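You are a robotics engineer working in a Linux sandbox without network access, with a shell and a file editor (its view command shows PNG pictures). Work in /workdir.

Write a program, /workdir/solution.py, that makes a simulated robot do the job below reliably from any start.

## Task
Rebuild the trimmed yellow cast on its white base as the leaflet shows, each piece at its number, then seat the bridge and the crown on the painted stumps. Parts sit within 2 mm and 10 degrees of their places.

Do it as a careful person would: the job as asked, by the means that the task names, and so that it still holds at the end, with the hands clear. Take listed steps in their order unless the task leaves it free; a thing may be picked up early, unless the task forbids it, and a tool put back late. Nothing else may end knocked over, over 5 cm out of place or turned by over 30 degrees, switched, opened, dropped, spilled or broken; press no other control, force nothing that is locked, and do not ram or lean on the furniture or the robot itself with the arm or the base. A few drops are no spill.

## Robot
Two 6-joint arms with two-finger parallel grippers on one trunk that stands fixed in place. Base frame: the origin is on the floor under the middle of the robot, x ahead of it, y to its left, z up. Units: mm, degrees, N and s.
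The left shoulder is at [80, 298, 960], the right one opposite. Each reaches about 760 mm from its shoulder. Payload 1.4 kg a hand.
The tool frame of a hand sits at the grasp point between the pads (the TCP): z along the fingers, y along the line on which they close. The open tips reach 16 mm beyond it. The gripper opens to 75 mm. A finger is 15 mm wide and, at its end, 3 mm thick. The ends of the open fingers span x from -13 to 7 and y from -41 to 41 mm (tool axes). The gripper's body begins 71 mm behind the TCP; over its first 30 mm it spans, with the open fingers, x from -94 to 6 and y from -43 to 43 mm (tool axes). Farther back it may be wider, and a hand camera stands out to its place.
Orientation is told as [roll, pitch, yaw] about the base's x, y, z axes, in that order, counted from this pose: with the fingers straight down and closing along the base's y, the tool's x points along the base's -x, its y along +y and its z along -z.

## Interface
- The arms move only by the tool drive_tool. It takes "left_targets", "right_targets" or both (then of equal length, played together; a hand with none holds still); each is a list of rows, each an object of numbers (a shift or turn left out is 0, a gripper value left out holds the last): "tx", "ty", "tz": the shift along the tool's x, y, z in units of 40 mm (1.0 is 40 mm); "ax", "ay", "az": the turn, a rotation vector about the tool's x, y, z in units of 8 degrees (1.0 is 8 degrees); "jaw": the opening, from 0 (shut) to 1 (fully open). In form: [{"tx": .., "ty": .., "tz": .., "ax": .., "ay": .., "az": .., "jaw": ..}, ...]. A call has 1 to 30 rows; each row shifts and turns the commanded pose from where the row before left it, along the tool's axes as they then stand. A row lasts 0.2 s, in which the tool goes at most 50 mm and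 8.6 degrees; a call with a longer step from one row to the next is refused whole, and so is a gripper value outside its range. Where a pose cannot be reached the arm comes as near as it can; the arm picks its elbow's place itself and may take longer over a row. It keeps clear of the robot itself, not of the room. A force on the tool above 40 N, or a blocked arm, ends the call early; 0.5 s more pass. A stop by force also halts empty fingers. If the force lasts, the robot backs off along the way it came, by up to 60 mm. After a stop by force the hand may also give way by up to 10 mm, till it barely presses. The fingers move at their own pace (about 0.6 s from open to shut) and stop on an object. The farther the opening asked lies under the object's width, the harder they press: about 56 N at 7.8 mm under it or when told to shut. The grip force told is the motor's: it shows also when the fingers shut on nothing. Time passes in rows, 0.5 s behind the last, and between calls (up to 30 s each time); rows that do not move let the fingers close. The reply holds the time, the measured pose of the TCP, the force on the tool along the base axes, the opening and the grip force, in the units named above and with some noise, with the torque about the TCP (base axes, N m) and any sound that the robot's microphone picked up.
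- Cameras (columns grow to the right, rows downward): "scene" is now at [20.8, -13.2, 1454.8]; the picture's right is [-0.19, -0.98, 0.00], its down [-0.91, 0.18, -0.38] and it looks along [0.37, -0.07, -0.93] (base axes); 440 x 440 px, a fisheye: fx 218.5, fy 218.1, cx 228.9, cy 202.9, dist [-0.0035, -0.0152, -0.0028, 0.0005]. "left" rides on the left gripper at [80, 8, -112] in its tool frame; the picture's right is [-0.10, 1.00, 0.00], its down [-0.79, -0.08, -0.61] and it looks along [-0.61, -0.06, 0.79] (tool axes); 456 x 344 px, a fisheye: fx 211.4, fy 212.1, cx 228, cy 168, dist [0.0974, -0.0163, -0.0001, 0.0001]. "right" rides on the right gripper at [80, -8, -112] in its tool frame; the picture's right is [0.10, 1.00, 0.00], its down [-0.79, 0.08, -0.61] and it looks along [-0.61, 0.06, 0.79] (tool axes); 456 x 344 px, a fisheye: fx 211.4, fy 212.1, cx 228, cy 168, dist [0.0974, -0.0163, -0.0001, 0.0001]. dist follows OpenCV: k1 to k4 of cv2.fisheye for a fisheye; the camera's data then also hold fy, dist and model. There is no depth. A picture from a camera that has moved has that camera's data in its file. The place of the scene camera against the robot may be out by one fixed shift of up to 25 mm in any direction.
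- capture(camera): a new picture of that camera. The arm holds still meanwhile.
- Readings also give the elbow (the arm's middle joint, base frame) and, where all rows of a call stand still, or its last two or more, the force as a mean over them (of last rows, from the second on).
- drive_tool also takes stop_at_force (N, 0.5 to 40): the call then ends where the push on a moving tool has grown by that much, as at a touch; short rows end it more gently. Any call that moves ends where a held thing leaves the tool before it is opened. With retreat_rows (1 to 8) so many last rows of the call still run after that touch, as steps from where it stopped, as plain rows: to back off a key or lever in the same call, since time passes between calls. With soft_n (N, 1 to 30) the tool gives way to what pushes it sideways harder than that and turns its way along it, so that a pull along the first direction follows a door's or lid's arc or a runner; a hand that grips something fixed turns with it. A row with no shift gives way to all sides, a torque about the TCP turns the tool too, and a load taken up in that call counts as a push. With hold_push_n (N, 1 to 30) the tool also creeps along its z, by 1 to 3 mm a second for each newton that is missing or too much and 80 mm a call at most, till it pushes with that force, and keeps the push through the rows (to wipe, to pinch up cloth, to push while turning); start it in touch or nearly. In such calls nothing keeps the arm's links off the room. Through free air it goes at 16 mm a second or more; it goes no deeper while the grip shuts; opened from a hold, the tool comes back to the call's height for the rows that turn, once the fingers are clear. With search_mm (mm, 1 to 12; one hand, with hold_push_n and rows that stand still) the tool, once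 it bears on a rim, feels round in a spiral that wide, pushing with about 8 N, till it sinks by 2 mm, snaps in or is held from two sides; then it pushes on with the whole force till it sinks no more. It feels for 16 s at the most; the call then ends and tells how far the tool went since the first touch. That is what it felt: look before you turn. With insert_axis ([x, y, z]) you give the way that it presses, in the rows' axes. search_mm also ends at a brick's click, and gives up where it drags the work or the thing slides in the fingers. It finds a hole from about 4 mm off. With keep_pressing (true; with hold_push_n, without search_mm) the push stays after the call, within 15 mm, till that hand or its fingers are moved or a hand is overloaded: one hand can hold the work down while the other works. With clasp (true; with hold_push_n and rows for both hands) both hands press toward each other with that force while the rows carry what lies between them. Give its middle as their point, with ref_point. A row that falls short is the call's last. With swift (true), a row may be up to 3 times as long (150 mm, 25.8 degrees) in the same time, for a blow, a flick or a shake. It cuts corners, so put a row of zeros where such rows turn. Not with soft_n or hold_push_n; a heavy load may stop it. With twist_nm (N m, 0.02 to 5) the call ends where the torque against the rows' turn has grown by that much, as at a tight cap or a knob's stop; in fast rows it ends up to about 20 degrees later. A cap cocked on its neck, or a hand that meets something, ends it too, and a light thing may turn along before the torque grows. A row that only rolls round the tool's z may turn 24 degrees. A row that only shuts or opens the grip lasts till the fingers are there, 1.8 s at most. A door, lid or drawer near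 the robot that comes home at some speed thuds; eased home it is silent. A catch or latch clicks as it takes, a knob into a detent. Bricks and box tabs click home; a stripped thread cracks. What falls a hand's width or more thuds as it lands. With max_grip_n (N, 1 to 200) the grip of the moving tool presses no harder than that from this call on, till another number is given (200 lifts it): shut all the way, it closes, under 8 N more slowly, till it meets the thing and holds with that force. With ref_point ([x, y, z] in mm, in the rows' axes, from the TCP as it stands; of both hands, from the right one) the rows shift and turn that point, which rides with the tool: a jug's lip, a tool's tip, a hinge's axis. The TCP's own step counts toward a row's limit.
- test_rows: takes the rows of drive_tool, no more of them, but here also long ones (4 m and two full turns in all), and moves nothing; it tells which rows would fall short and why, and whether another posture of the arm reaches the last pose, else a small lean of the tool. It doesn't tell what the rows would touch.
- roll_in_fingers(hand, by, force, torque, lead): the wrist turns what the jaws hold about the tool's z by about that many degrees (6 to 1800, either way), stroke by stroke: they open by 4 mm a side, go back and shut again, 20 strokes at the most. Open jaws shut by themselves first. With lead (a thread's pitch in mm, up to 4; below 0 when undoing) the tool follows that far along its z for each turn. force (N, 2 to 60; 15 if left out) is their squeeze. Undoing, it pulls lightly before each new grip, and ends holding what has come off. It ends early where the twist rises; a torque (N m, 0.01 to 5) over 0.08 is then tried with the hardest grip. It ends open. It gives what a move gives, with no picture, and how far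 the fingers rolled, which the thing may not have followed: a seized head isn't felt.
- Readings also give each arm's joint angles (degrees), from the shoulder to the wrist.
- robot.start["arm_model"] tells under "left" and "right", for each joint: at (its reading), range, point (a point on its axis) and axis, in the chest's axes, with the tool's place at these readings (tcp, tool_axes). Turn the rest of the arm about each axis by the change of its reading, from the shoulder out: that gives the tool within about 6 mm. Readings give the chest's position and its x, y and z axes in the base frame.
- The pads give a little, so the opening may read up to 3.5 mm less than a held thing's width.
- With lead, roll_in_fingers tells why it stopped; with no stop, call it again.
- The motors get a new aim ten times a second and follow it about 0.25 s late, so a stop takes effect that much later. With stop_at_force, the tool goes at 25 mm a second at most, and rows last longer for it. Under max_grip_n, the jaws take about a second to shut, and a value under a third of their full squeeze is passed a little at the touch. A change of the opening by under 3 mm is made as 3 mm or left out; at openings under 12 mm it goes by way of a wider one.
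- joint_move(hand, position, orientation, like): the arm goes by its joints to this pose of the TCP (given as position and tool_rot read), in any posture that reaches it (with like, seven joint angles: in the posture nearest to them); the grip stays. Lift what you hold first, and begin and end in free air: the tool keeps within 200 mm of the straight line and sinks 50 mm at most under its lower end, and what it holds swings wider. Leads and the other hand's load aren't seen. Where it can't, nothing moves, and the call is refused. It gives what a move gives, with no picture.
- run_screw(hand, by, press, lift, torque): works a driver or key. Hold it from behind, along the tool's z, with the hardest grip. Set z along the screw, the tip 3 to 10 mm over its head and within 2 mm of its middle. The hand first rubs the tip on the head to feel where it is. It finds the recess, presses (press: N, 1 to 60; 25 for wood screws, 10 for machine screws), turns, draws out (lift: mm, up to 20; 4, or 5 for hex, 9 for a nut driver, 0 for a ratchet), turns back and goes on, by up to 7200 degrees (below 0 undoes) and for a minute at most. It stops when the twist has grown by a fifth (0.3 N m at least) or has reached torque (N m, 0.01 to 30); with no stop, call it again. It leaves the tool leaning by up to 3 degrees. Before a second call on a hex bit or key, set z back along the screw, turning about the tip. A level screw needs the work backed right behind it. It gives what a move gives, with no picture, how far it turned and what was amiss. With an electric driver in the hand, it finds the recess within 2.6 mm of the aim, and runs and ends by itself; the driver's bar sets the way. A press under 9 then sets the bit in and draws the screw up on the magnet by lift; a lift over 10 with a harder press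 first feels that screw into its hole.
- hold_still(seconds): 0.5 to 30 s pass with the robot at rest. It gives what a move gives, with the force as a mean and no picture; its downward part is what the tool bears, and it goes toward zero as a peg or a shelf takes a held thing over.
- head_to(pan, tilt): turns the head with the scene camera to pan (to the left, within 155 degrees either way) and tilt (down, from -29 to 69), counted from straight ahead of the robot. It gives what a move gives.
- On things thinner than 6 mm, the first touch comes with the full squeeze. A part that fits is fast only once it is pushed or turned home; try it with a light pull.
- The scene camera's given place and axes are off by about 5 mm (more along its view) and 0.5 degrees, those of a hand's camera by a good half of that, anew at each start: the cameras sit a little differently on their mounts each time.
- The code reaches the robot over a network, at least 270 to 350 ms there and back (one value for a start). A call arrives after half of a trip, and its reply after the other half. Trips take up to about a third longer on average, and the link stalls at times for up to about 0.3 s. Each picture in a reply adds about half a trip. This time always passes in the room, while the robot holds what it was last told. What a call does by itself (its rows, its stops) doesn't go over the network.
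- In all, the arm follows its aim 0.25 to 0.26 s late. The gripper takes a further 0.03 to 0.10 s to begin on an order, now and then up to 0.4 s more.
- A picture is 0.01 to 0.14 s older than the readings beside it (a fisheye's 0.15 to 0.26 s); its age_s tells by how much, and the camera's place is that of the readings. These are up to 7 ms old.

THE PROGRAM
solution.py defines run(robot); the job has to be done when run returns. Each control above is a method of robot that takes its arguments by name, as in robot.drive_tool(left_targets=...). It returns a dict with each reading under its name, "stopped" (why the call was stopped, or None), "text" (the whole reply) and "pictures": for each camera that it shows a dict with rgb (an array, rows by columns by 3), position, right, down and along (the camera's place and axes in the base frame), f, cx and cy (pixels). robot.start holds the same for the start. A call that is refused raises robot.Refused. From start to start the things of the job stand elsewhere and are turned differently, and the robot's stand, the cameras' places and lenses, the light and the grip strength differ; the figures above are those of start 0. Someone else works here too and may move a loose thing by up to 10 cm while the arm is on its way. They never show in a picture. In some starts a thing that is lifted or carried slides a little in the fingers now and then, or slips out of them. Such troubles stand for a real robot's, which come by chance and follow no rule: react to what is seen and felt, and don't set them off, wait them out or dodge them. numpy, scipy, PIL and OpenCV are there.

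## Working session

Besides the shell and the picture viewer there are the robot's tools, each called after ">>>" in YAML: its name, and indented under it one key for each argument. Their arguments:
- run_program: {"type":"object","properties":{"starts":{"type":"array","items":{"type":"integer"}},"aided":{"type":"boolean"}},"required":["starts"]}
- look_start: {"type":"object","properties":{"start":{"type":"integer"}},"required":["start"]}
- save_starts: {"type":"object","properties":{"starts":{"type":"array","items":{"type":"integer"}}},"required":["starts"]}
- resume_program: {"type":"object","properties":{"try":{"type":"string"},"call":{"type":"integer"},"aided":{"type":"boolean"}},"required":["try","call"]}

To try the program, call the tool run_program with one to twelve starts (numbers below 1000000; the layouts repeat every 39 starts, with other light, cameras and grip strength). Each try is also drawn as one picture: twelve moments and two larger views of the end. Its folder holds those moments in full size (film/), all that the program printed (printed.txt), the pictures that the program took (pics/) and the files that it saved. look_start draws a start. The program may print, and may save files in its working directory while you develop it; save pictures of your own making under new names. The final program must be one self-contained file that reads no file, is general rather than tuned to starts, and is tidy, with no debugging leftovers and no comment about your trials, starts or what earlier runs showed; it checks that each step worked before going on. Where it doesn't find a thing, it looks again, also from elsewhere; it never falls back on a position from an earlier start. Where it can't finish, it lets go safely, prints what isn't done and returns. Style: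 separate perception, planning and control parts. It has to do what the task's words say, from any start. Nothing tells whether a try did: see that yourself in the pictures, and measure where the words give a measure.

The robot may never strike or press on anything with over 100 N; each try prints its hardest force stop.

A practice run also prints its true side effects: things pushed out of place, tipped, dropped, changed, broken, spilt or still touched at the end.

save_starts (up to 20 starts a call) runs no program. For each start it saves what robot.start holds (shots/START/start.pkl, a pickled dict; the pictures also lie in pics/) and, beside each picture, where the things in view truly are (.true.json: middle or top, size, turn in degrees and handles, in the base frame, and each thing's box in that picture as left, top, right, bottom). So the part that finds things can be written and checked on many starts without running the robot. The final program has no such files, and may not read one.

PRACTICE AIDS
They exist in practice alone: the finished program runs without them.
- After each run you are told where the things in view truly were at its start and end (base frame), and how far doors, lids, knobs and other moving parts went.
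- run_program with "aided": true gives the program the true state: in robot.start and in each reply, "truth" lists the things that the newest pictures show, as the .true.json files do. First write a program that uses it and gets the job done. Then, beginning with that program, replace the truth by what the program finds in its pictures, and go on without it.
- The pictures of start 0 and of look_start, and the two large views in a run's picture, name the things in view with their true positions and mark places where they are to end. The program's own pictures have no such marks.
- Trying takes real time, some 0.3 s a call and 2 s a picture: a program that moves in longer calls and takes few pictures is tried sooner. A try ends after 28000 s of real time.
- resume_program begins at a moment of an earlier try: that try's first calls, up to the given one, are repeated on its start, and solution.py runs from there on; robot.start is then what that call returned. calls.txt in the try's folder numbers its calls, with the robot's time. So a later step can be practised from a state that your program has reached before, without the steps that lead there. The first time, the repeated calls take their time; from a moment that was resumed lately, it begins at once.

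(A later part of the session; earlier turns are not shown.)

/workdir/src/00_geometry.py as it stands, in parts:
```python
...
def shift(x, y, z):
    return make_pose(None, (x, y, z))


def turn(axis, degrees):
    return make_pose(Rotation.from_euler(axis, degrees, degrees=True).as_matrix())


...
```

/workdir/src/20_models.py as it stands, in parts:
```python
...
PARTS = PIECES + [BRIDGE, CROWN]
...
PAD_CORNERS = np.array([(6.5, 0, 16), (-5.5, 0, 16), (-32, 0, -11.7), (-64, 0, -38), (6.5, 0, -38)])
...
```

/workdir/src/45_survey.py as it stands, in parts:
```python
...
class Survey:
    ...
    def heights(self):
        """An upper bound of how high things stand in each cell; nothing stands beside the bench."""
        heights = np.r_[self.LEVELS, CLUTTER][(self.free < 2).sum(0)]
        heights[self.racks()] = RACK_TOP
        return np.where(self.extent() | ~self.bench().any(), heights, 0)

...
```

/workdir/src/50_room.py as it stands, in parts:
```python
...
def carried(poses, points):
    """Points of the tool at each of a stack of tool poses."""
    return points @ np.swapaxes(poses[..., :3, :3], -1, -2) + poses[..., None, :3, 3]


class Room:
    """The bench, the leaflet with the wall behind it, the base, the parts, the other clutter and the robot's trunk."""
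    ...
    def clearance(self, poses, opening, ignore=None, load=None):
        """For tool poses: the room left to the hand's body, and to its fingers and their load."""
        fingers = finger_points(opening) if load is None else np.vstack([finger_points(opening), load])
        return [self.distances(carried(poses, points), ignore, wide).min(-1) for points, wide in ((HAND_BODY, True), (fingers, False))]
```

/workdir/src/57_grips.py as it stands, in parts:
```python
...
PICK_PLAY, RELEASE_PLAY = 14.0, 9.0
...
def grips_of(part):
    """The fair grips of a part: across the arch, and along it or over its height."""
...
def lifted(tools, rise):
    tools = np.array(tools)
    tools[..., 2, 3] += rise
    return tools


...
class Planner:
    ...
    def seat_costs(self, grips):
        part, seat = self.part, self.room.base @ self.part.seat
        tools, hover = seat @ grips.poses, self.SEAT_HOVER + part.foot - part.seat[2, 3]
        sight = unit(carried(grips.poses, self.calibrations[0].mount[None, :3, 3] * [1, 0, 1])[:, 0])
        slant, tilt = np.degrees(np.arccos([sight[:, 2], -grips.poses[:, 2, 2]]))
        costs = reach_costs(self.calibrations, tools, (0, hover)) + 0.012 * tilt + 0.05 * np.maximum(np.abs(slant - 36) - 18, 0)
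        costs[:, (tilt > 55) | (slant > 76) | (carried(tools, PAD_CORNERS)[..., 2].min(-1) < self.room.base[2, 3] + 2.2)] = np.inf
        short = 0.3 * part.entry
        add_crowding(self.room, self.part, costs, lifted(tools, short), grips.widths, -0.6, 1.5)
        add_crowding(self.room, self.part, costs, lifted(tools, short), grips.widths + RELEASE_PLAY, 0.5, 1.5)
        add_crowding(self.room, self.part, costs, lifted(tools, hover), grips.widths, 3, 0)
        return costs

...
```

```bash
cd /workdir && sed -i 's/np.degrees(np.arccos(\[sight\[:, 2\], -grips.poses\[:, 2, 2\]\]))/np.degrees(np.arccos(np.clip([sight[:, 2], -grips.poses[:, 2, 2]], -1, 1)))/' src/57_grips.py && cat > dev/t_seat.py <<'E'
exec(open('/workdir/dev/env.py').read())
room=Room(); room.leaflet=shift(2000,0,740)@turn('z',-90); room.heights[:]=0; room.base=shift(500,0,794)
for k,p in enumerate(PARTS):
    room.seated=PARTS[:k]; g=grips_of(p); T=room.base@p.seat@g.poses
    tilt=np.degrees(np.arctan2(g.poses[:,0,2],-g.poses[:,2,2])); ok=(np.abs(g.poses[:,1,1])>.9)&(carried(T,PAD_CORNERS)[...,2].min(-1)>796.2)
    print(p.name)
    for f in (1,-1):
      row=''
      for a in (-45,-30,-15,0,15,30,45):
        v=np.flatnonzero(ok&(np.abs(tilt-a)<3)&(g.poses[:,1,1]*f>0))
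        if not len(v): row+=' %d:none'%a; continue
        c=np.array([[room.clearance(lifted(T[i],.3*p.entry),g.widths[i]+e,p)[1] for e in (0,RELEASE_PLAY)] for i in v]); i=(g.costs[v]+np.maximum(1.5-c,0).sum(1)*2).argmin()
        row+=' %d:(%.1f %.1f c%.1f)'%(a,*c[i],g.costs[v[i]])
      print('   ',f,row)
E
python dev/t_seat.py
```

```text
red die
    1  -45:(7.0 7.0 c0.9) -30:(6.1 6.1 c0.5) -15:(6.3 6.3 c0.5) 0:(5.9 5.9 c0.1) 15:(6.4 6.4 c0.5) 30:(6.2 6.2 c0.6) 45:(6.5 6.5 c0.8)
    -1  -45:(6.5 6.5 c0.8) -30:(6.2 6.2 c0.6) -15:(6.4 6.4 c0.5) 0:(5.9 5.9 c0.2) 15:(6.3 6.3 c0.5) 30:(6.1 6.1 c0.6) 45:(8.4 8.4 c0.9)
gap piece
    1  -45:(-0.1 4.1 c1.1) -30:(-0.3 3.9 c0.5) -15:(-0.5 4.0 c0.5) 0:(-0.2 4.2 c0.1) 15:(0.2 4.2 c0.6) 30:(1.0 4.2 c0.8) 45:(2.2 4.3 c1.1)
    -1  -45:(1.4 4.2 c1.0) -30:(0.8 4.1 c0.8) -15:(-0.2 4.2 c0.6) 0:(-0.2 4.1 c0.2) 15:(0.0 4.2 c0.5) 30:(-0.2 4.0 c0.6) 45:(-0.0 3.8 c1.1)
blue die
    1  -45:(0.3 4.1 c0.9) -30:(0.1 3.8 c0.5) -15:(-0.4 3.8 c0.5) 0:(-0.2 4.0 c0.2) 15:(0.0 4.1 c0.4) 30:(1.4 4.2 c0.7) 45:(1.7 4.1 c0.9)
    -1  -45:(1.2 4.1 c0.9) -30:(0.4 4.1 c0.6) -15:(-0.3 3.9 c0.6) 0:(-0.3 3.8 c0.2) 15:(0.2 4.1 c0.5) 30:(-0.2 2.7 c0.5) 45:(-1.8 2.5 c0.9)
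short front piece
    1  -45:(2.2 4.1 c1.5) -30:(2.7 3.9 c1.2) -15:(2.6 3.8 c0.6) 0:(3.1 4.2 c0.3) 15:(3.5 4.2 c0.7) 30:(5.4 4.9 c1.4) 45:(4.5 5.5 c1.1)
    -1  -45:(2.1 4.7 c1.3) -30:(1.6 4.2 c1.3) -15:(2.9 3.7 c0.6) 0:(3.0 4.3 c0.8) 15:(1.5 3.1 c2.0) 30:(-0.3 1.5 c0.7) 45:(-1.5 -1.4 c1.8)
long front piece
    1  -45:(6.2 6.7 c1.7) -30:(6.1 5.9 c1.3) -15:(6.3 6.3 c1.1) 0:(3.7 4.1 c0.6) 15:(3.0 3.9 c0.8) 30:(5.2 5.2 c1.1) 45:(1.8 3.7 c1.3)
    -1  -45:(3.6 4.8 c1.3) -30:(3.5 4.3 c1.3) -15:(5.4 5.4 c1.0) 0:(3.3 3.3 c1.6) 15:(-0.6 -0.6 c2.1) 30:(-0.2 -0.8 c2.1) 45:(-1.7 -0.9 c2.1)
green die
    1  -45:(0.1 4.2 c1.0) -30:(0.1 4.0 c0.6) -15:(-0.4 4.0 c0.6) 0:(0.5 4.2 c0.3) 15:(1.0 4.0 c0.7) 30:(1.2 4.1 c0.8) 45:(2.0 4.2 c1.0)
    -1  -45:(1.5 4.0 c0.9) -30:(1.1 4.2 c0.8) -15:(-0.1 4.0 c0.7) 0:(-0.1 4.1 c0.3) 15:(0.4 2.1 c0.6) 30:(-0.1 0.6 c0.6) 45:(-1.6 -2.2 c1.0)
molar piece
    1  -45:(-0.0 4.2 c1.0) -30:(-0.1 4.1 c0.6) -15:(-0.5 4.0 c0.5) 0:(-0.1 4.1 c0.3) 15:(0.9 4.2 c0.6) 30:(0.9 4.3 c0.7) 45:(1.9 4.4 c0.9)
    -1  -45:(1.4 4.2 c0.9) -30:(0.9 4.0 c0.8) -15:(-0.3 4.2 c0.6) 0:(-0.2 4.0 c0.3) 15:(0.2 4.3 c0.5) 30:(-0.9 -0.4 c0.6) 45:(-2.7 -0.5 c1.0)
bridge
    1  -45:(-0.1 1.7 c1.8) -30:(2.1 3.8 c0.0) -15:(2.4 5.2 c-0.0) 0:(2.0 5.4 c0.2) 15:(2.4 5.2 c0.4) 30:(1.5 4.4 c0.6) 45:(1.8 4.2 c0.4)
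    -1  -45:(3.0 5.7 c0.5) -30:(2.9 5.6 c0.6) -15:(2.3 5.2 c0.4) 0:(2.2 5.2 c0.0) 15:(2.1 4.7 c-0.1) 30:(1.5 4.5 c0.1) 45:(1.7 4.2 c1.7)
crown
    1  -45:(0.4 4.5 c0.7) -30:(1.1 4.5 c0.2) -15:(1.1 4.7 c0.2) 0:(0.7 4.6 c0.1) 15:(1.3 4.5 c0.6) 30:(2.0 4.9 c0.3) 45:(2.4 4.9 c0.2)
    -1  -45:(2.4 5.3 c0.2) -30:(2.5 5.4 c0.3) -15:(1.8 5.3 c0.4) 0:(0.8 4.6 c0.1) 15:(0.6 4.5 c0.2) 30:(1.1 3.8 c0.2) 45:(-0.1 1.1 c0.7)
```

```bash
cd /workdir && ls . src dev runs | head -150 && wc -l src/*.py
```

```text
.:
dev
pics
runs
shots
solution.py
src
start0

dev:
a.png
arm_data.pkl
arm_fit.py
arm_fit2.py
arm_fit3.py
arm_fit4.py
b.png
base_fit.py
base_mean.npy
base_views.pkl
c.png
cal2.pkl
cal2.py
cal3.py
cam006.pkl
crop.py
env.py
ex.py
exp_a.py
exp_b.py
exp_c.py
exp_cal.py
exp_d.py
exp_e.py
exp_f.py
exp_fr.py
exp_rep.py
exp_run.py
exp_s.py
fit2.py
fit3.py
fr_an.py
harness.py
init_views.pkl
lib0.py
mk.py
mk.sh
mont.py
p1.pkl
p2.pkl
p_crown.pkl
p_die.pkl
pm.py
reach.py
s3.pkl
t.py
t2.py
t_cal.py
t_g.py
t_id.py
t_plan.py
t_reach.py
t_seat.py
tab.py
vis0.py
vs.py
xlib.py

runs:
002_start1
003_start5
004_start5
005_start5
006_start5
007_start10
007_start18
007_start2
008_start10
008_start2
009_start1
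009_start16
010_start3
010_start7
011_start5
011_start9
012_start5
013_start5
014_start5
015_start5
016_start5
017_start5
018_start5
019_start5
020_start5
021_start5
021_start7

src:
00_geometry.py
10_kinematics.py
20_models.py
30_tracking.py
35_finding.py
40_calibration.py
45_survey.py
47_following.py
50_room.py
55_routes.py
57_grips.py
60_arm.py
70_job.py
75_handling.py
80_run.py
   152 src/00_geometry.py
    78 src/10_kinematics.py
   236 src/20_models.py
   259 src/30_tracking.py
    84 src/35_finding.py
    91 src/40_calibration.py
   257 src/45_survey.py
    40 src/47_following.py
   103 src/50_room.py
    98 src/55_routes.py
   231 src/57_grips.py
   195 src/60_arm.py
   212 src/70_job.py
   279 src/75_handling.py
    55 src/80_run.py
  2370 total
```

```bash
cd /workdir && cat src/00_geometry.py src/10_kinematics.py src/20_models.py
```

```text
import functools
import itertools
from dataclasses import dataclass, field

import cv2
import numpy as np
from scipy import ndimage
from scipy.optimize import least_squares
from scipy.spatial import ConvexHull
from scipy.spatial.transform import Rotation


class Trouble(Exception):
    """A step that did not work."""


class BaseMoved(Trouble):
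    """The base is not seen where it was."""


# ======================================================================================
# Geometry. A pose is a 4 x 4 matrix; lengths are in mm.
# ======================================================================================

def make_pose(axes=None, origin=(0, 0, 0)):
    pose = np.eye(4)
    if axes is not None:
        pose[:3, :3] = axes
    pose[:3, 3] = origin
    return pose


def shift(x, y, z):
    return make_pose(None, (x, y, z))


def turn(axis, degrees):
    return make_pose(Rotation.from_euler(axis, degrees, degrees=True).as_matrix())


def inverse(pose):
    return make_pose(pose[:3, :3].T, -pose[:3, :3].T @ pose[:3, 3])


def apply(pose, points):
    return np.asarray(points, float) @ pose[:3, :3].T + pose[:3, 3]


def from_twist(twist):
    """The pose with that shift (mm) and rotation vector (radians)."""
    return make_pose(cv2.Rodrigues(np.array(twist[3:], float))[0], twist[:3])


def to_twist(pose):
    return np.r_[pose[:3, 3], Rotation.from_matrix(pose[:3, :3]).as_rotvec()]


def between(a, b, fraction):
    return a @ from_twist(to_twist(inverse(a) @ b) * fraction)


def separation(a, b):
    """The distance (mm) and the angle (degrees) between two poses."""
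    twist = to_twist(inverse(a) @ b)
    return np.linalg.norm(twist[:3]), np.degrees(np.linalg.norm(twist[3:]))


def unit(vectors):
    vectors = np.asarray(vectors, float)
    return vectors / (np.linalg.norm(vectors, axis=-1, keepdims=True) + 1e-12)


def heading(pose):
    return np.degrees(np.arctan2(pose[1, 0], pose[0, 0]))


def lean(pose):
    """The angle between a pose's z axis and the vertical, in degrees."""
    return np.degrees(np.arccos(np.clip(pose[2, 2], -1, 1)))


class Shape:
    """A rigid thing: a union of convex parts, with points sampled along its edges.

    parts are (points, material); marks are (outline, normal, material), for the patches
    that lie in a face, with their outline running anticlockwise about the normal.
    """

    def __init__(self, parts, marks=(), spacing=0.9):
        self.parts = [np.asarray(points, float) for points, _ in parts]
        self.materials = [material for _, material in parts]
        self.marks = [(np.asarray(o, float), np.asarray(n, float), m) for o, n, m in marks]
        self.corners = np.vstack(self.parts + [outline for outline, _, _ in self.marks])
        self.planes, self.spheres, edges, first = [], [], [], 0
        for points, material in zip(self.parts, self.materials):
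            hull = ConvexHull(points)
            self.planes.append(np.unique(hull.equations.round(5), axis=0))
            middle = (points.min(0) + points.max(0)) / 2
            self.spheres.append((middle, np.linalg.norm(points - middle, axis=1).max()))
            for face, (triangle, others) in enumerate(zip(hull.simplices, hull.neighbors)):
                for k, other in enumerate(others):
                    n1, n2 = hull.equations[face, :3], hull.equations[other, :3]
                    if other > face and n1 @ n2 < 0.9995:
                        i, j = np.delete(triangle, k) + first
                        edges.append((i, j, n1, n2, material, len(self.planes) - 1))
            first += len(points)
        for outline, normal, material in self.marks:
            for k in range(len(outline)):
                edges.append((first + k, first + (k + 1) % len(outline), normal, normal, material, -1))
            first += len(outline)
        self._sample(edges, spacing)

    def _sample(self, edges, spacing):
        rows = []
        for i, j, *rest in edges:
            length = np.linalg.norm(self.corners[j] - self.corners[i])
            count = max(1, round(length / spacing))
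            rows += [(i, j, (k + 0.5) / count, length / count, *rest) for k in range(count)]
        i, j, fraction, length, n1, n2, material, part = map(np.array, zip(*rows))
        points = self.corners[i] + fraction[:, None] * (self.corners[j] - self.corners[i])

        def buried(offsets):
            inside = [((points + 0.03 * offsets) @ planes[:, :3].T + planes[:, 3]).max(1) < 0 for planes in self.planes]
            return np.any([mask & (part != index) for index, mask in enumerate(inside)], 0) & (part >= 0)

        keep = ~buried(unit(n1 + n2))
        n1, n2 = (np.where(buried(a - b)[:, None], unit(b + 0.2 * a), a) for a, b in ((n1, n2), (n2, n1)))
        rounded = np.array([len(corners) > 16 for corners in self.parts])[part]
        self.sharp = (((n1 * n2).sum(1) < 0.85) & ~rounded & (material != "black"))[keep]
        self.ends, self.fraction = np.c_[i, j][keep], fraction[keep]
        self.points, self.length = points[keep], length[keep]
        self.tangent = unit(self.corners[j] - self.corners[i])[keep]
        self.to_corner = (np.minimum(fraction, 1 - fraction)
                          * np.linalg.norm(self.corners[j] - self.corners[i], axis=1))[keep]
        self.n1, self.n2, self.material, self.part = n1[keep], n2[keep], material[keep], part[keep]

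    def cast(self, origin, directions):
        """For unit rays in the shape's frame: the distance to the first part met, and that part."""
        nearest = np.full(len(directions), np.inf)
        which = np.full(len(directions), -1)
        for index, (planes, (middle, radius)) in enumerate(zip(self.planes, self.spheres)):
            offset = middle - origin
            near = np.flatnonzero(offset @ offset - (directions @ offset) ** 2 < radius ** 2)
            if not len(near):
                continue
            slope = directions[near] @ planes[:, :3].T
            crossing = -(planes[:, :3] @ origin + planes[:, 3]) / np.where(slope == 0, 1e-12, slope)
            enter = np.where(slope < 0, crossing, -np.inf).max(1)
            leave = np.where(slope >= 0, crossing, np.inf).min(1)
            hit = (enter < leave) & (enter > 0) & (enter < nearest[near])
            nearest[near[hit]], which[near[hit]] = enter[hit], index
        return nearest, which


# ======================================================================================
# The arms: six joints, in degrees, from the shoulder out.
# ======================================================================================

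FINGERS_DOWN = make_pose(np.diag([-1.0, 1.0, -1.0]))


def rotations(axis, radians):
    """A stack of rotation matrices about the x (0), y (1) or z (2) axis."""
    i, j = (axis + 1) % 3, (axis + 2) % 3
    stack = np.zeros(np.shape(radians) + (3, 3))
    stack[..., axis, axis] = 1
    stack[..., i, i] = stack[..., j, j] = np.cos(radians)
    stack[..., j, i] = np.sin(radians)
    stack[..., i, j] = -stack[..., j, i]
    return stack


class Kinematics:
    UPPER_ARM, FOREARM, ELBOW_OFFSET, WRIST, SHOULDER_OFFSET = 264.0, 245.0, 60.0, 74.0, 20.0
    WRIST_TO_TOOL = np.array([44.0, 0.0, 166.3])
    LOW = np.array([-140.0, -80.0, 22.0, -85.0, 6.0, -115.0])
    HIGH = np.array([165.0, 112.0, 170.0, 85.0, 174.0, 115.0])

    def __init__(self, hand):
        self.side = 1.0 if hand == "right" else -1.0
        self.root = np.array([60.0, -300.0 * self.side, 960.0])

    def chain(self, joints):
        """The shoulder, the elbow, the forearm's end, the wrist and the tool's pose."""
        q = np.radians(np.moveaxis(np.asarray(joints, float), -1, 0))
        swing = rotations(2, self.side * q[0])
        fore = q[1] + q[2] - np.pi / 2
        hand = swing @ rotations(1, fore + q[3] - np.pi / 2)
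        shoulder = self.root + swing @ [self.SHOULDER_OFFSET, 0, 0]
        elbow = shoulder + swing @ rotations(1, q[1]) @ [0, 0, self.UPPER_ARM]
        end = elbow + swing @ rotations(1, fore) @ [self.FOREARM, 0, self.ELBOW_OFFSET]
        wrist = end + hand @ [0, 0, -self.WRIST]
        pose = np.zeros(wrist.shape[:-1] + (4, 4))
        pose[..., :3, :3] = (hand @ rotations(0, -self.side * (q[4] - np.pi / 2))
                             @ rotations(2, -self.side * q[5]) @ FINGERS_DOWN[:3, :3])
        pose[..., :3, 3] = wrist + pose[..., :3, :3] @ self.WRIST_TO_TOOL
        pose[..., 3, 3] = 1
        return shoulder, elbow, end, wrist, pose

    def forward(self, joints):
        return self.chain(joints)[-1]

    def solve(self, poses):
        """The joints for tool poses; out of reach, the elbow's angle is under its limit."""
        axes = poses[..., :3, :3]
        wrist = poses[..., :3, 3] - axes @ self.WRIST_TO_TOOL - self.root
        swing = np.arctan2(wrist[..., 1], wrist[..., 0])
        local = rotations(2, -swing) @ axes @ FINGERS_DOWN[:3, :3]
        pitch = np.arctan2(local[..., 0, 2], local[..., 2, 2])
        roll = -np.arcsin(np.clip(local[..., 1, 2], -1, 1))
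        spin = np.arctan2(local[..., 1, 0], local[..., 1, 1])
        out = np.hypot(wrist[..., 0], wrist[..., 1]) - self.SHOULDER_OFFSET + self.WRIST * np.sin(pitch)
        up = wrist[..., 2] + self.WRIST * np.cos(pitch)
        upper, fore = self.UPPER_ARM, np.hypot(self.FOREARM, self.ELBOW_OFFSET)
        bend = np.arccos(np.clip((out ** 2 + up ** 2 - upper ** 2 - fore ** 2) / (2 * upper * fore), -1, 1))
        lift = np.arctan2(out, up) - np.arctan2(fore * np.sin(bend), upper + fore * np.cos(bend))
        elbow = bend + np.arctan2(self.ELBOW_OFFSET, self.FOREARM)
        return np.degrees(np.stack([self.side * swing, lift, elbow, pitch - lift - elbow + np.pi,
                                    np.pi / 2 - self.side * roll, -self.side * spin], -1))

    def margin(self, joints):
        """How many degrees the tightest joint has left."""
        return np.minimum(joints - self.LOW, self.HIGH - joints).min(-1)

    def jacobian(self, joints, tool_point=(0, 0, 0)):
        """The shift (mm) of a point of the tool and its turn (degrees) for a degree of each joint."""
        poses = self.forward(joints + np.vstack([np.zeros(6), 0.01 * np.eye(6)]))
        points = poses[:, :3, :3] @ np.asarray(tool_point, float) + poses[:, :3, 3]
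        turns = Rotation.from_matrix(poses[1:, :3, :3] @ poses[0, :3, :3].T).as_rotvec(degrees=True)
        return np.c_[points[1:] - points[0], turns].T / 0.01


# ======================================================================================
# The things of the job, as shapes.
# ======================================================================================

BENCH = 740.0
BASE_HEIGHT = 54.0

# In the base's frame the top face is at z = 0 and the front teeth are toward -y.
BASE_OUTLINE = [(12.01, -40.81), (30.22, -30.70), (41.23, -8.66), (41.24, 23.52), (30.16, 35.65)]
# Sockets 1 to 7: x, y, the angle of the outward direction, and the outer and inner widths.
SOCKETS = [(-25.49, 12.54, 185.4, 5.35, 3.68), (-23.89, 2.18, 193.5, 5.35, 3.68), (-21.04, -6.49, 203.1, 5.35, 3.68),
           (-11.57, -19.51, 234.6, 9.34, 5.75), (14.63, -16.95, 316.2, 9.34, 5.75), (23.99, 2.22, 346.5, 5.35, 3.68),
           (25.60, 12.55, 354.6, 5.35, 3.68)]
SOCKET_LENGTH = 8.03
BASE_DIGITS = [(-37.2, 11.3), (-35.3, -0.5), (-31.6, -10.9), (-18.2, -28.9), (23.0, -24.9), (35.2, -0.4), (37.2, 12.3)]


def prism(outline, bottom, top):
    return [(x, y, z) for z in (bottom, top) for x, y in outline]


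def box(low, high):
    return np.array(list(itertools.product(*zip(low, high))), float)


def ring(radius, count=16):
    angles = np.arange(count) * 2 * np.pi / count
    return radius * np.c_[np.cos(angles), np.sin(angles)]


def socket_pose(index):
    """A socket's mouth in the base's frame: its -y points out of the arch."""
    x, y, outward, _, _ = SOCKETS[index]
    return shift(x, y, 0) @ turn("z", outward + 90)


def base_shape():
    outline = BASE_OUTLINE + [(-x, y) for x, y in BASE_OUTLINE[::-1]]
    half, holes = SOCKET_LENGTH / 2, []
    for index, (_, _, _, outer, inner) in enumerate(SOCKETS):
        mouth = [(-outer / 2, -half, 0), (outer / 2, -half, 0), (inner / 2, half, 0), (-inner / 2, half, 0)]
        holes.append((apply(socket_pose(index), mouth), (0, 0, 1), "dark"))
    return Shape([(prism(outline, -13, 0), "white"), (prism(ring(49), -16, -12), "hidden")], holes, spacing=1.3)


BASE = base_shape()

# The cast is an arch that is sawn into seven pieces. Places on it are lengths from the front's middle.
# A piece's frame is at the root of its peg, with x along the arch and -y pointing out of it.
PIECE_NAMES = ("red die", "gap piece", "blue die", "short front piece", "long front piece", "green die", "molar piece")
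CUTS = (-53.1, -43.25, -32.5, -24.65, 0.0, 32.5, 43.25, 53.1)
PEG_PLACES = (-48.3, -37.82, -28.64, -12.31, 16.31, 37.82, 48.3)
SAW_GAP, PEG_LENGTH, STUMP_FOOT, STUMP_HEIGHT = 0.7, 9.8, 13.3, 4.6
# Half of a cross-section, as (y, z).
DIE_SECTION = ((7, 0), (7, 10.4), (3.5, STUMP_FOOT))
GAP_SECTION = ((7, 0), (7, 9.85), (4.05, 11.7), (1.4, 12.5))
GUM_SECTION = ((7, 0), (7, 9.9), (4.5, 12.5), (2.0, 14.0))
# Place, width, depth, height, and the share of the width and of the depth that is left near the top.
TEETH = ((2.5, 4.1, 5.1, 20.6, 1.0, 0.54), (8.2, 4.8, 5.1, 20.7, 1.0, 0.54), (14.65, 5.8, 7.2, 20.6, 0.82, 0.59),
         (21.4, 5.6, 8.1, 19.8, 1.0, 0.94), (28.6, 6.4, 8.3, 19.7, 0.91, 0.94), (48.3, 9.3, 9.7, 20.4, 1.0, 0.98))
# Length, outer width and inner width, at the root and at the tip.
SMALL_PEG, LARGE_PEG = ((7.1, 3.8, 2.8), (5.8, 2.6, 1.85)), ((7.1, 7.9, 4.9), (5.6, 6.5, 4.1))
# The colour, and the width and depth at the foot and at the top.
STUMPS = {0: ("red", (5.5, 6.0), (4.2, 4.8)), 2: ("blue", (3.3, 5.1), (2.4, 3.9)), 5: ("green", (5.5, 6.0), (4.2, 4.8))}
# The porcelain teeth, by the piece that they sit on: width, depth and height of the rim and of three rings.
CAPS = {0: ((7.3, 8.2, 0), (9.2, 10.3, 2.8), (9.5, 10.0, 5.5), (7.7, 7.9, 7.6)),
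        1: ((5.4, 4.9, 1.2), (10.3, 10.5, 3.0), (10.5, 10.1, 5.6), (8.3, 7.7, 7.7)),
        2: ((4.8, 6.3, 0), (6.6, 8.5, 3.4), (6.8, 8.0, 5.7), (4.4, 6.4, 7.8)),
        5: ((7.6, 7.9, 0), (9.8, 10.4, 3.0), (9.9, 10.2, 5.5), (8.4, 8.2, 7.6))}
# The racks: a board, and the height at which the porcelain sits on its posts.
RACK_SIZE, RACK_TOP, POST_HEIGHT = (48.0, 190.0), 14.8, 7.5


def arch_pose(place):
    x = 26.04 * np.sin(np.linspace(-1.5, 1.5, 601))
    y = 23.83 - 46.87 * (1 - np.abs(x / 26.04) ** 2.25) ** (1 / 2.25)
    length = np.r_[0, np.cumsum(np.hypot(np.diff(x), np.diff(y)))]
    angle = np.degrees(np.arctan2(np.gradient(y), np.gradient(x)))
    x, y, angle = (np.interp(place + length[-1] / 2, length, column) for column in (x, y, angle))
    return shift(x, y, 0) @ turn("z", angle)


def oval(width, depth, height, corners=8):
    circle = ring(1, 2 * corners)[1::2]
    outline = np.sign(circle) * np.abs(circle) ** 0.77 * [width, depth] * (0.49 + 0.24 / corners)
    return np.c_[outline, np.full(corners, height)]


def oblong(width, depth, height):
    return np.array([(x * width / 2, y * depth / 2, height) for x, y in ((-1, -1), (1, -1), (1, 1), (-1, 1))])


def tooth(width, depth, height, upper_width, upper_depth):
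    upper = width * upper_width, depth * upper_depth
    return np.vstack([oval(0.8 * width, 0.8 * depth, 12.6), oval(width, depth, 15.1),
                      oval(*upper, height - 1.7), oval(0.65 * upper[0], 0.6 * upper[1], height)])


def piece_shape(index):
    own = inverse(arch_pose(PEG_PLACES[index]))
    start, end = CUTS[index] + SAW_GAP / 2, CUTS[index + 1] - SAW_GAP / 2
    teeth = [(side * place, size) for place, *size in TEETH for side in (-1, 1)
             if start < side * place < end and index not in STUMPS]
    half = DIE_SECTION if index in STUMPS else GUM_SECTION if teeth else GAP_SECTION
    section = [(0, side * y, z) for y, z in half for side in (-1, 1)]
    slices = [apply(own @ arch_pose(place), section) for place in np.linspace(start, end, max(1, len(teeth)) + 1)]
    parts = [(np.vstack(pair), "yellow") for pair in zip(slices, slices[1:])]
    parts += [(apply(own @ arch_pose(place), tooth(*size)), "yellow") for place, size in teeth]
    peg = zip(LARGE_PEG if len(teeth) > 1 else SMALL_PEG, (0.3, -PEG_LENGTH))
    parts.append(([(side * width / 2, y * length / 2, z) for (length, outer, inner), z in peg
                   for y, width in ((-1, outer), (1, inner)) for side in (-1, 1)], "yellow"))
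    if index in STUMPS:
        colour, foot, top = STUMPS[index]
        parts.append((np.vstack([oblong(*foot, STUMP_FOOT - 0.1), oblong(*top, STUMP_FOOT + STUMP_HEIGHT)]), colour))
    return Shape(parts)


def porcelain_shape(middle, indices):
    """Porcelain teeth in the frame of the middle one, which is at the level of their rims."""
    parts = []
    for index in indices:
        rim, *rings = CAPS[index]
        points = np.vstack([oblong(*rim) if index in STUMPS else oval(*rim)] + [oval(*size, 12) for size in rings])
        parts.append((apply(inverse(arch_pose(PEG_PLACES[middle])) @ arch_pose(PEG_PLACES[index]), points), "porcelain"))
    return Shape(parts)


def resting_poses(shape):
    """The poses in which a shape lies steady on the plane z = 0, the steadiest first."""
    volumes = [ConvexHull(points).volume for points in shape.parts]
    middle = np.average([points.mean(0) for points in shape.parts], 0, volumes)
    hull, found = ConvexHull(shape.corners), []
    for plane in np.unique(hull.equations.round(3), axis=0):
        axes = Rotation.align_vectors([[0, 0, -1]], [plane[:3]])[0].as_matrix()
        points = (shape.corners - middle) @ axes.T
        height = -points[:, 2].min()
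        foot = ConvexHull(points[points[:, 2] < 0.25 - height, :2], qhull_options="QJ")
        found.append((-foot.equations[:, 2].max() / height, shift(0, 0, height) @ make_pose(axes) @ shift(*-middle)))
    poses = []
    for steadiness, pose in sorted(found, key=lambda item: -item[0]):
        if steadiness > 0.045 and all(pose[2, :3] @ other[2, :3] < 0.95 for other in poses):
            poses.append(pose)
    return poses


def rack_shape(middle=None, indices=()):
    """The bit of a rack under a part, in that part's frame, with the posts for those porcelain teeth."""
    top = -POST_HEIGHT if indices else 0.0
    posts = [(apply(inverse(arch_pose(PEG_PLACES[middle])) @ arch_pose(PEG_PLACES[index]),
                    np.vstack([oblong(*STUMPS[index][1], z) for z in (top, 0)])), "porcelain") for index in indices]
    return Shape([(box((-20, -20, top - RACK_TOP), (20, 20, top)), "wood")] + posts, spacing=20)


@dataclass(eq=False)
class Part:
    """A thing to be placed: its seat in the base's frame, and how high over that it enters.

    It stands upright on the plane z = -foot of its own frame. In a rack, its origin is at the height racked.
    """
    name: str
    shape: Shape
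    material: str
    seat: np.ndarray
    entry: float
    foot: float
    racked: float
    rack: Shape

    def __post_init__(self):
        self.hull = self.shape.corners[ConvexHull(self.shape.corners).vertices]
        self.middle = (self.hull.min(0) + self.hull.max(0)) / 2
        self.upright = shift(*-self.middle[:2], self.foot)
        self.rests = [self.upright] + [pose for pose in resting_poses(self.shape) if lean(pose) > 15][:9]


PIECES = [Part(name, piece_shape(index), "yellow", arch_pose(PEG_PLACES[index]), PEG_LENGTH, PEG_LENGTH, RACK_TOP, rack_shape())
          for index, name in enumerate(PIECE_NAMES)]
BRIDGE, CROWN = (Part(name, porcelain_shape(middle, indices), "porcelain", PIECES[middle].seat @ shift(0, 0, STUMP_FOOT),
                      STUMP_HEIGHT, 0.0, RACK_TOP + POST_HEIGHT, rack_shape(middle, [k for k in indices if k in STUMPS]))
                 for name, middle, indices in (("bridge", 1, (0, 1, 2)), ("crown", 5, (5,))))
PARTS = PIECES + [BRIDGE, CROWN]


def set_in_order(parts):
    return [part for part in PARTS if part in parts]


@functools.lru_cache(maxsize=None)
def cast_shape(seated):
    """The base with those parts in their seats."""
    lumps = list(zip(BASE.parts, BASE.materials))
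    for part in seated:
        lumps += [(apply(part.seat, points), material) for points, material in zip(part.shape.parts, part.shape.materials)]
    return Shape(lumps, [mark for mark, piece in zip(BASE.marks, PIECES) if piece not in seated], spacing=1.3)


# The leaflet's frame is on the bench under the middle of its lower edge, with y toward its back.
LEAFLET_WIDTH, LEAFLET_LENGTH, LEAFLET_LEAN, LEAFLET_DEPTH = 420.0, 297.0, 30.0, 193.0
LEAFLET_FACE = shift(0, 0, 7.5) @ turn("x", -LEAFLET_LEAN)
LEAFLET = Shape([(apply(LEAFLET_FACE, box((-LEAFLET_WIDTH / 2, 0, 0), (LEAFLET_WIDTH / 2, 1, LEAFLET_LENGTH))), "white")], spacing=6)

# The hand, in its tool frame.
CAMERA_AXES = np.array([[-0.0978, 0.9952, 0.0], [-0.7864, -0.0773, -0.6127], [-0.6098, -0.0599, 0.7903]]).T
FULL_OPENING = 75.0


def camera_mount(hand):
    mirror = np.diag([1.0, 1.0 if hand == "left" else -1.0, 1.0])
    axes = mirror @ CAMERA_AXES @ np.diag([mirror[1, 1], 1, 1])
    return make_pose(Rotation.from_matrix(axes).as_matrix(), mirror @ [80, 8, -112])


# Cuts through a finger: z, the x of its back edge, and from the closing plane the y of the inner
# and outer face at its front edge and of the inner face at its back edge.
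FINGER_FRONT = 6.0
FINGER_CUTS = ((15.4, -6.7, 0.0, 2.55, 0.0), (-11.7, -32.0, 1.2, 7.44, 1.2), (-38.0, -64.0, 3.0, 18.4, 5.0), (-60.0, -90.0, 4.0, 24.0, 6.0))
# The corners of a finger's inner face, and the point between the pads that a grip is steered by.
PAD_CORNERS = np.array([(6.5, 0, 16), (-5.5, 0, 16), (-32, 0, -11.7), (-64, 0, -38), (6.5, 0, -38)])
PAD_MIDDLE = np.array([0.0, 0.0, 12.0])


@functools.lru_cache(maxsize=None)
def fingers_shape(tenths):
    """Both fingers in the tool's frame, at an opening in tenths of a mm."""
    parts = []
    for side in (-1, 1):
        cuts = [[(x, side * (tenths / 20 + y), z) for x, y in ((FINGER_FRONT, inner), (FINGER_FRONT, outer), (back, rear), (back, rear + 0.5 * outer))]
                for z, back, inner, outer, rear in FINGER_CUTS]
        parts += [(cuts[0] + cuts[1], "black"), (cuts[1] + cuts[2], "black"), (cuts[2] + cuts[3], "hidden")]
    return Shape(parts, spacing=1.5)


def fingers(opening):
    return fingers_shape(max(0, round(10 * opening)))
```

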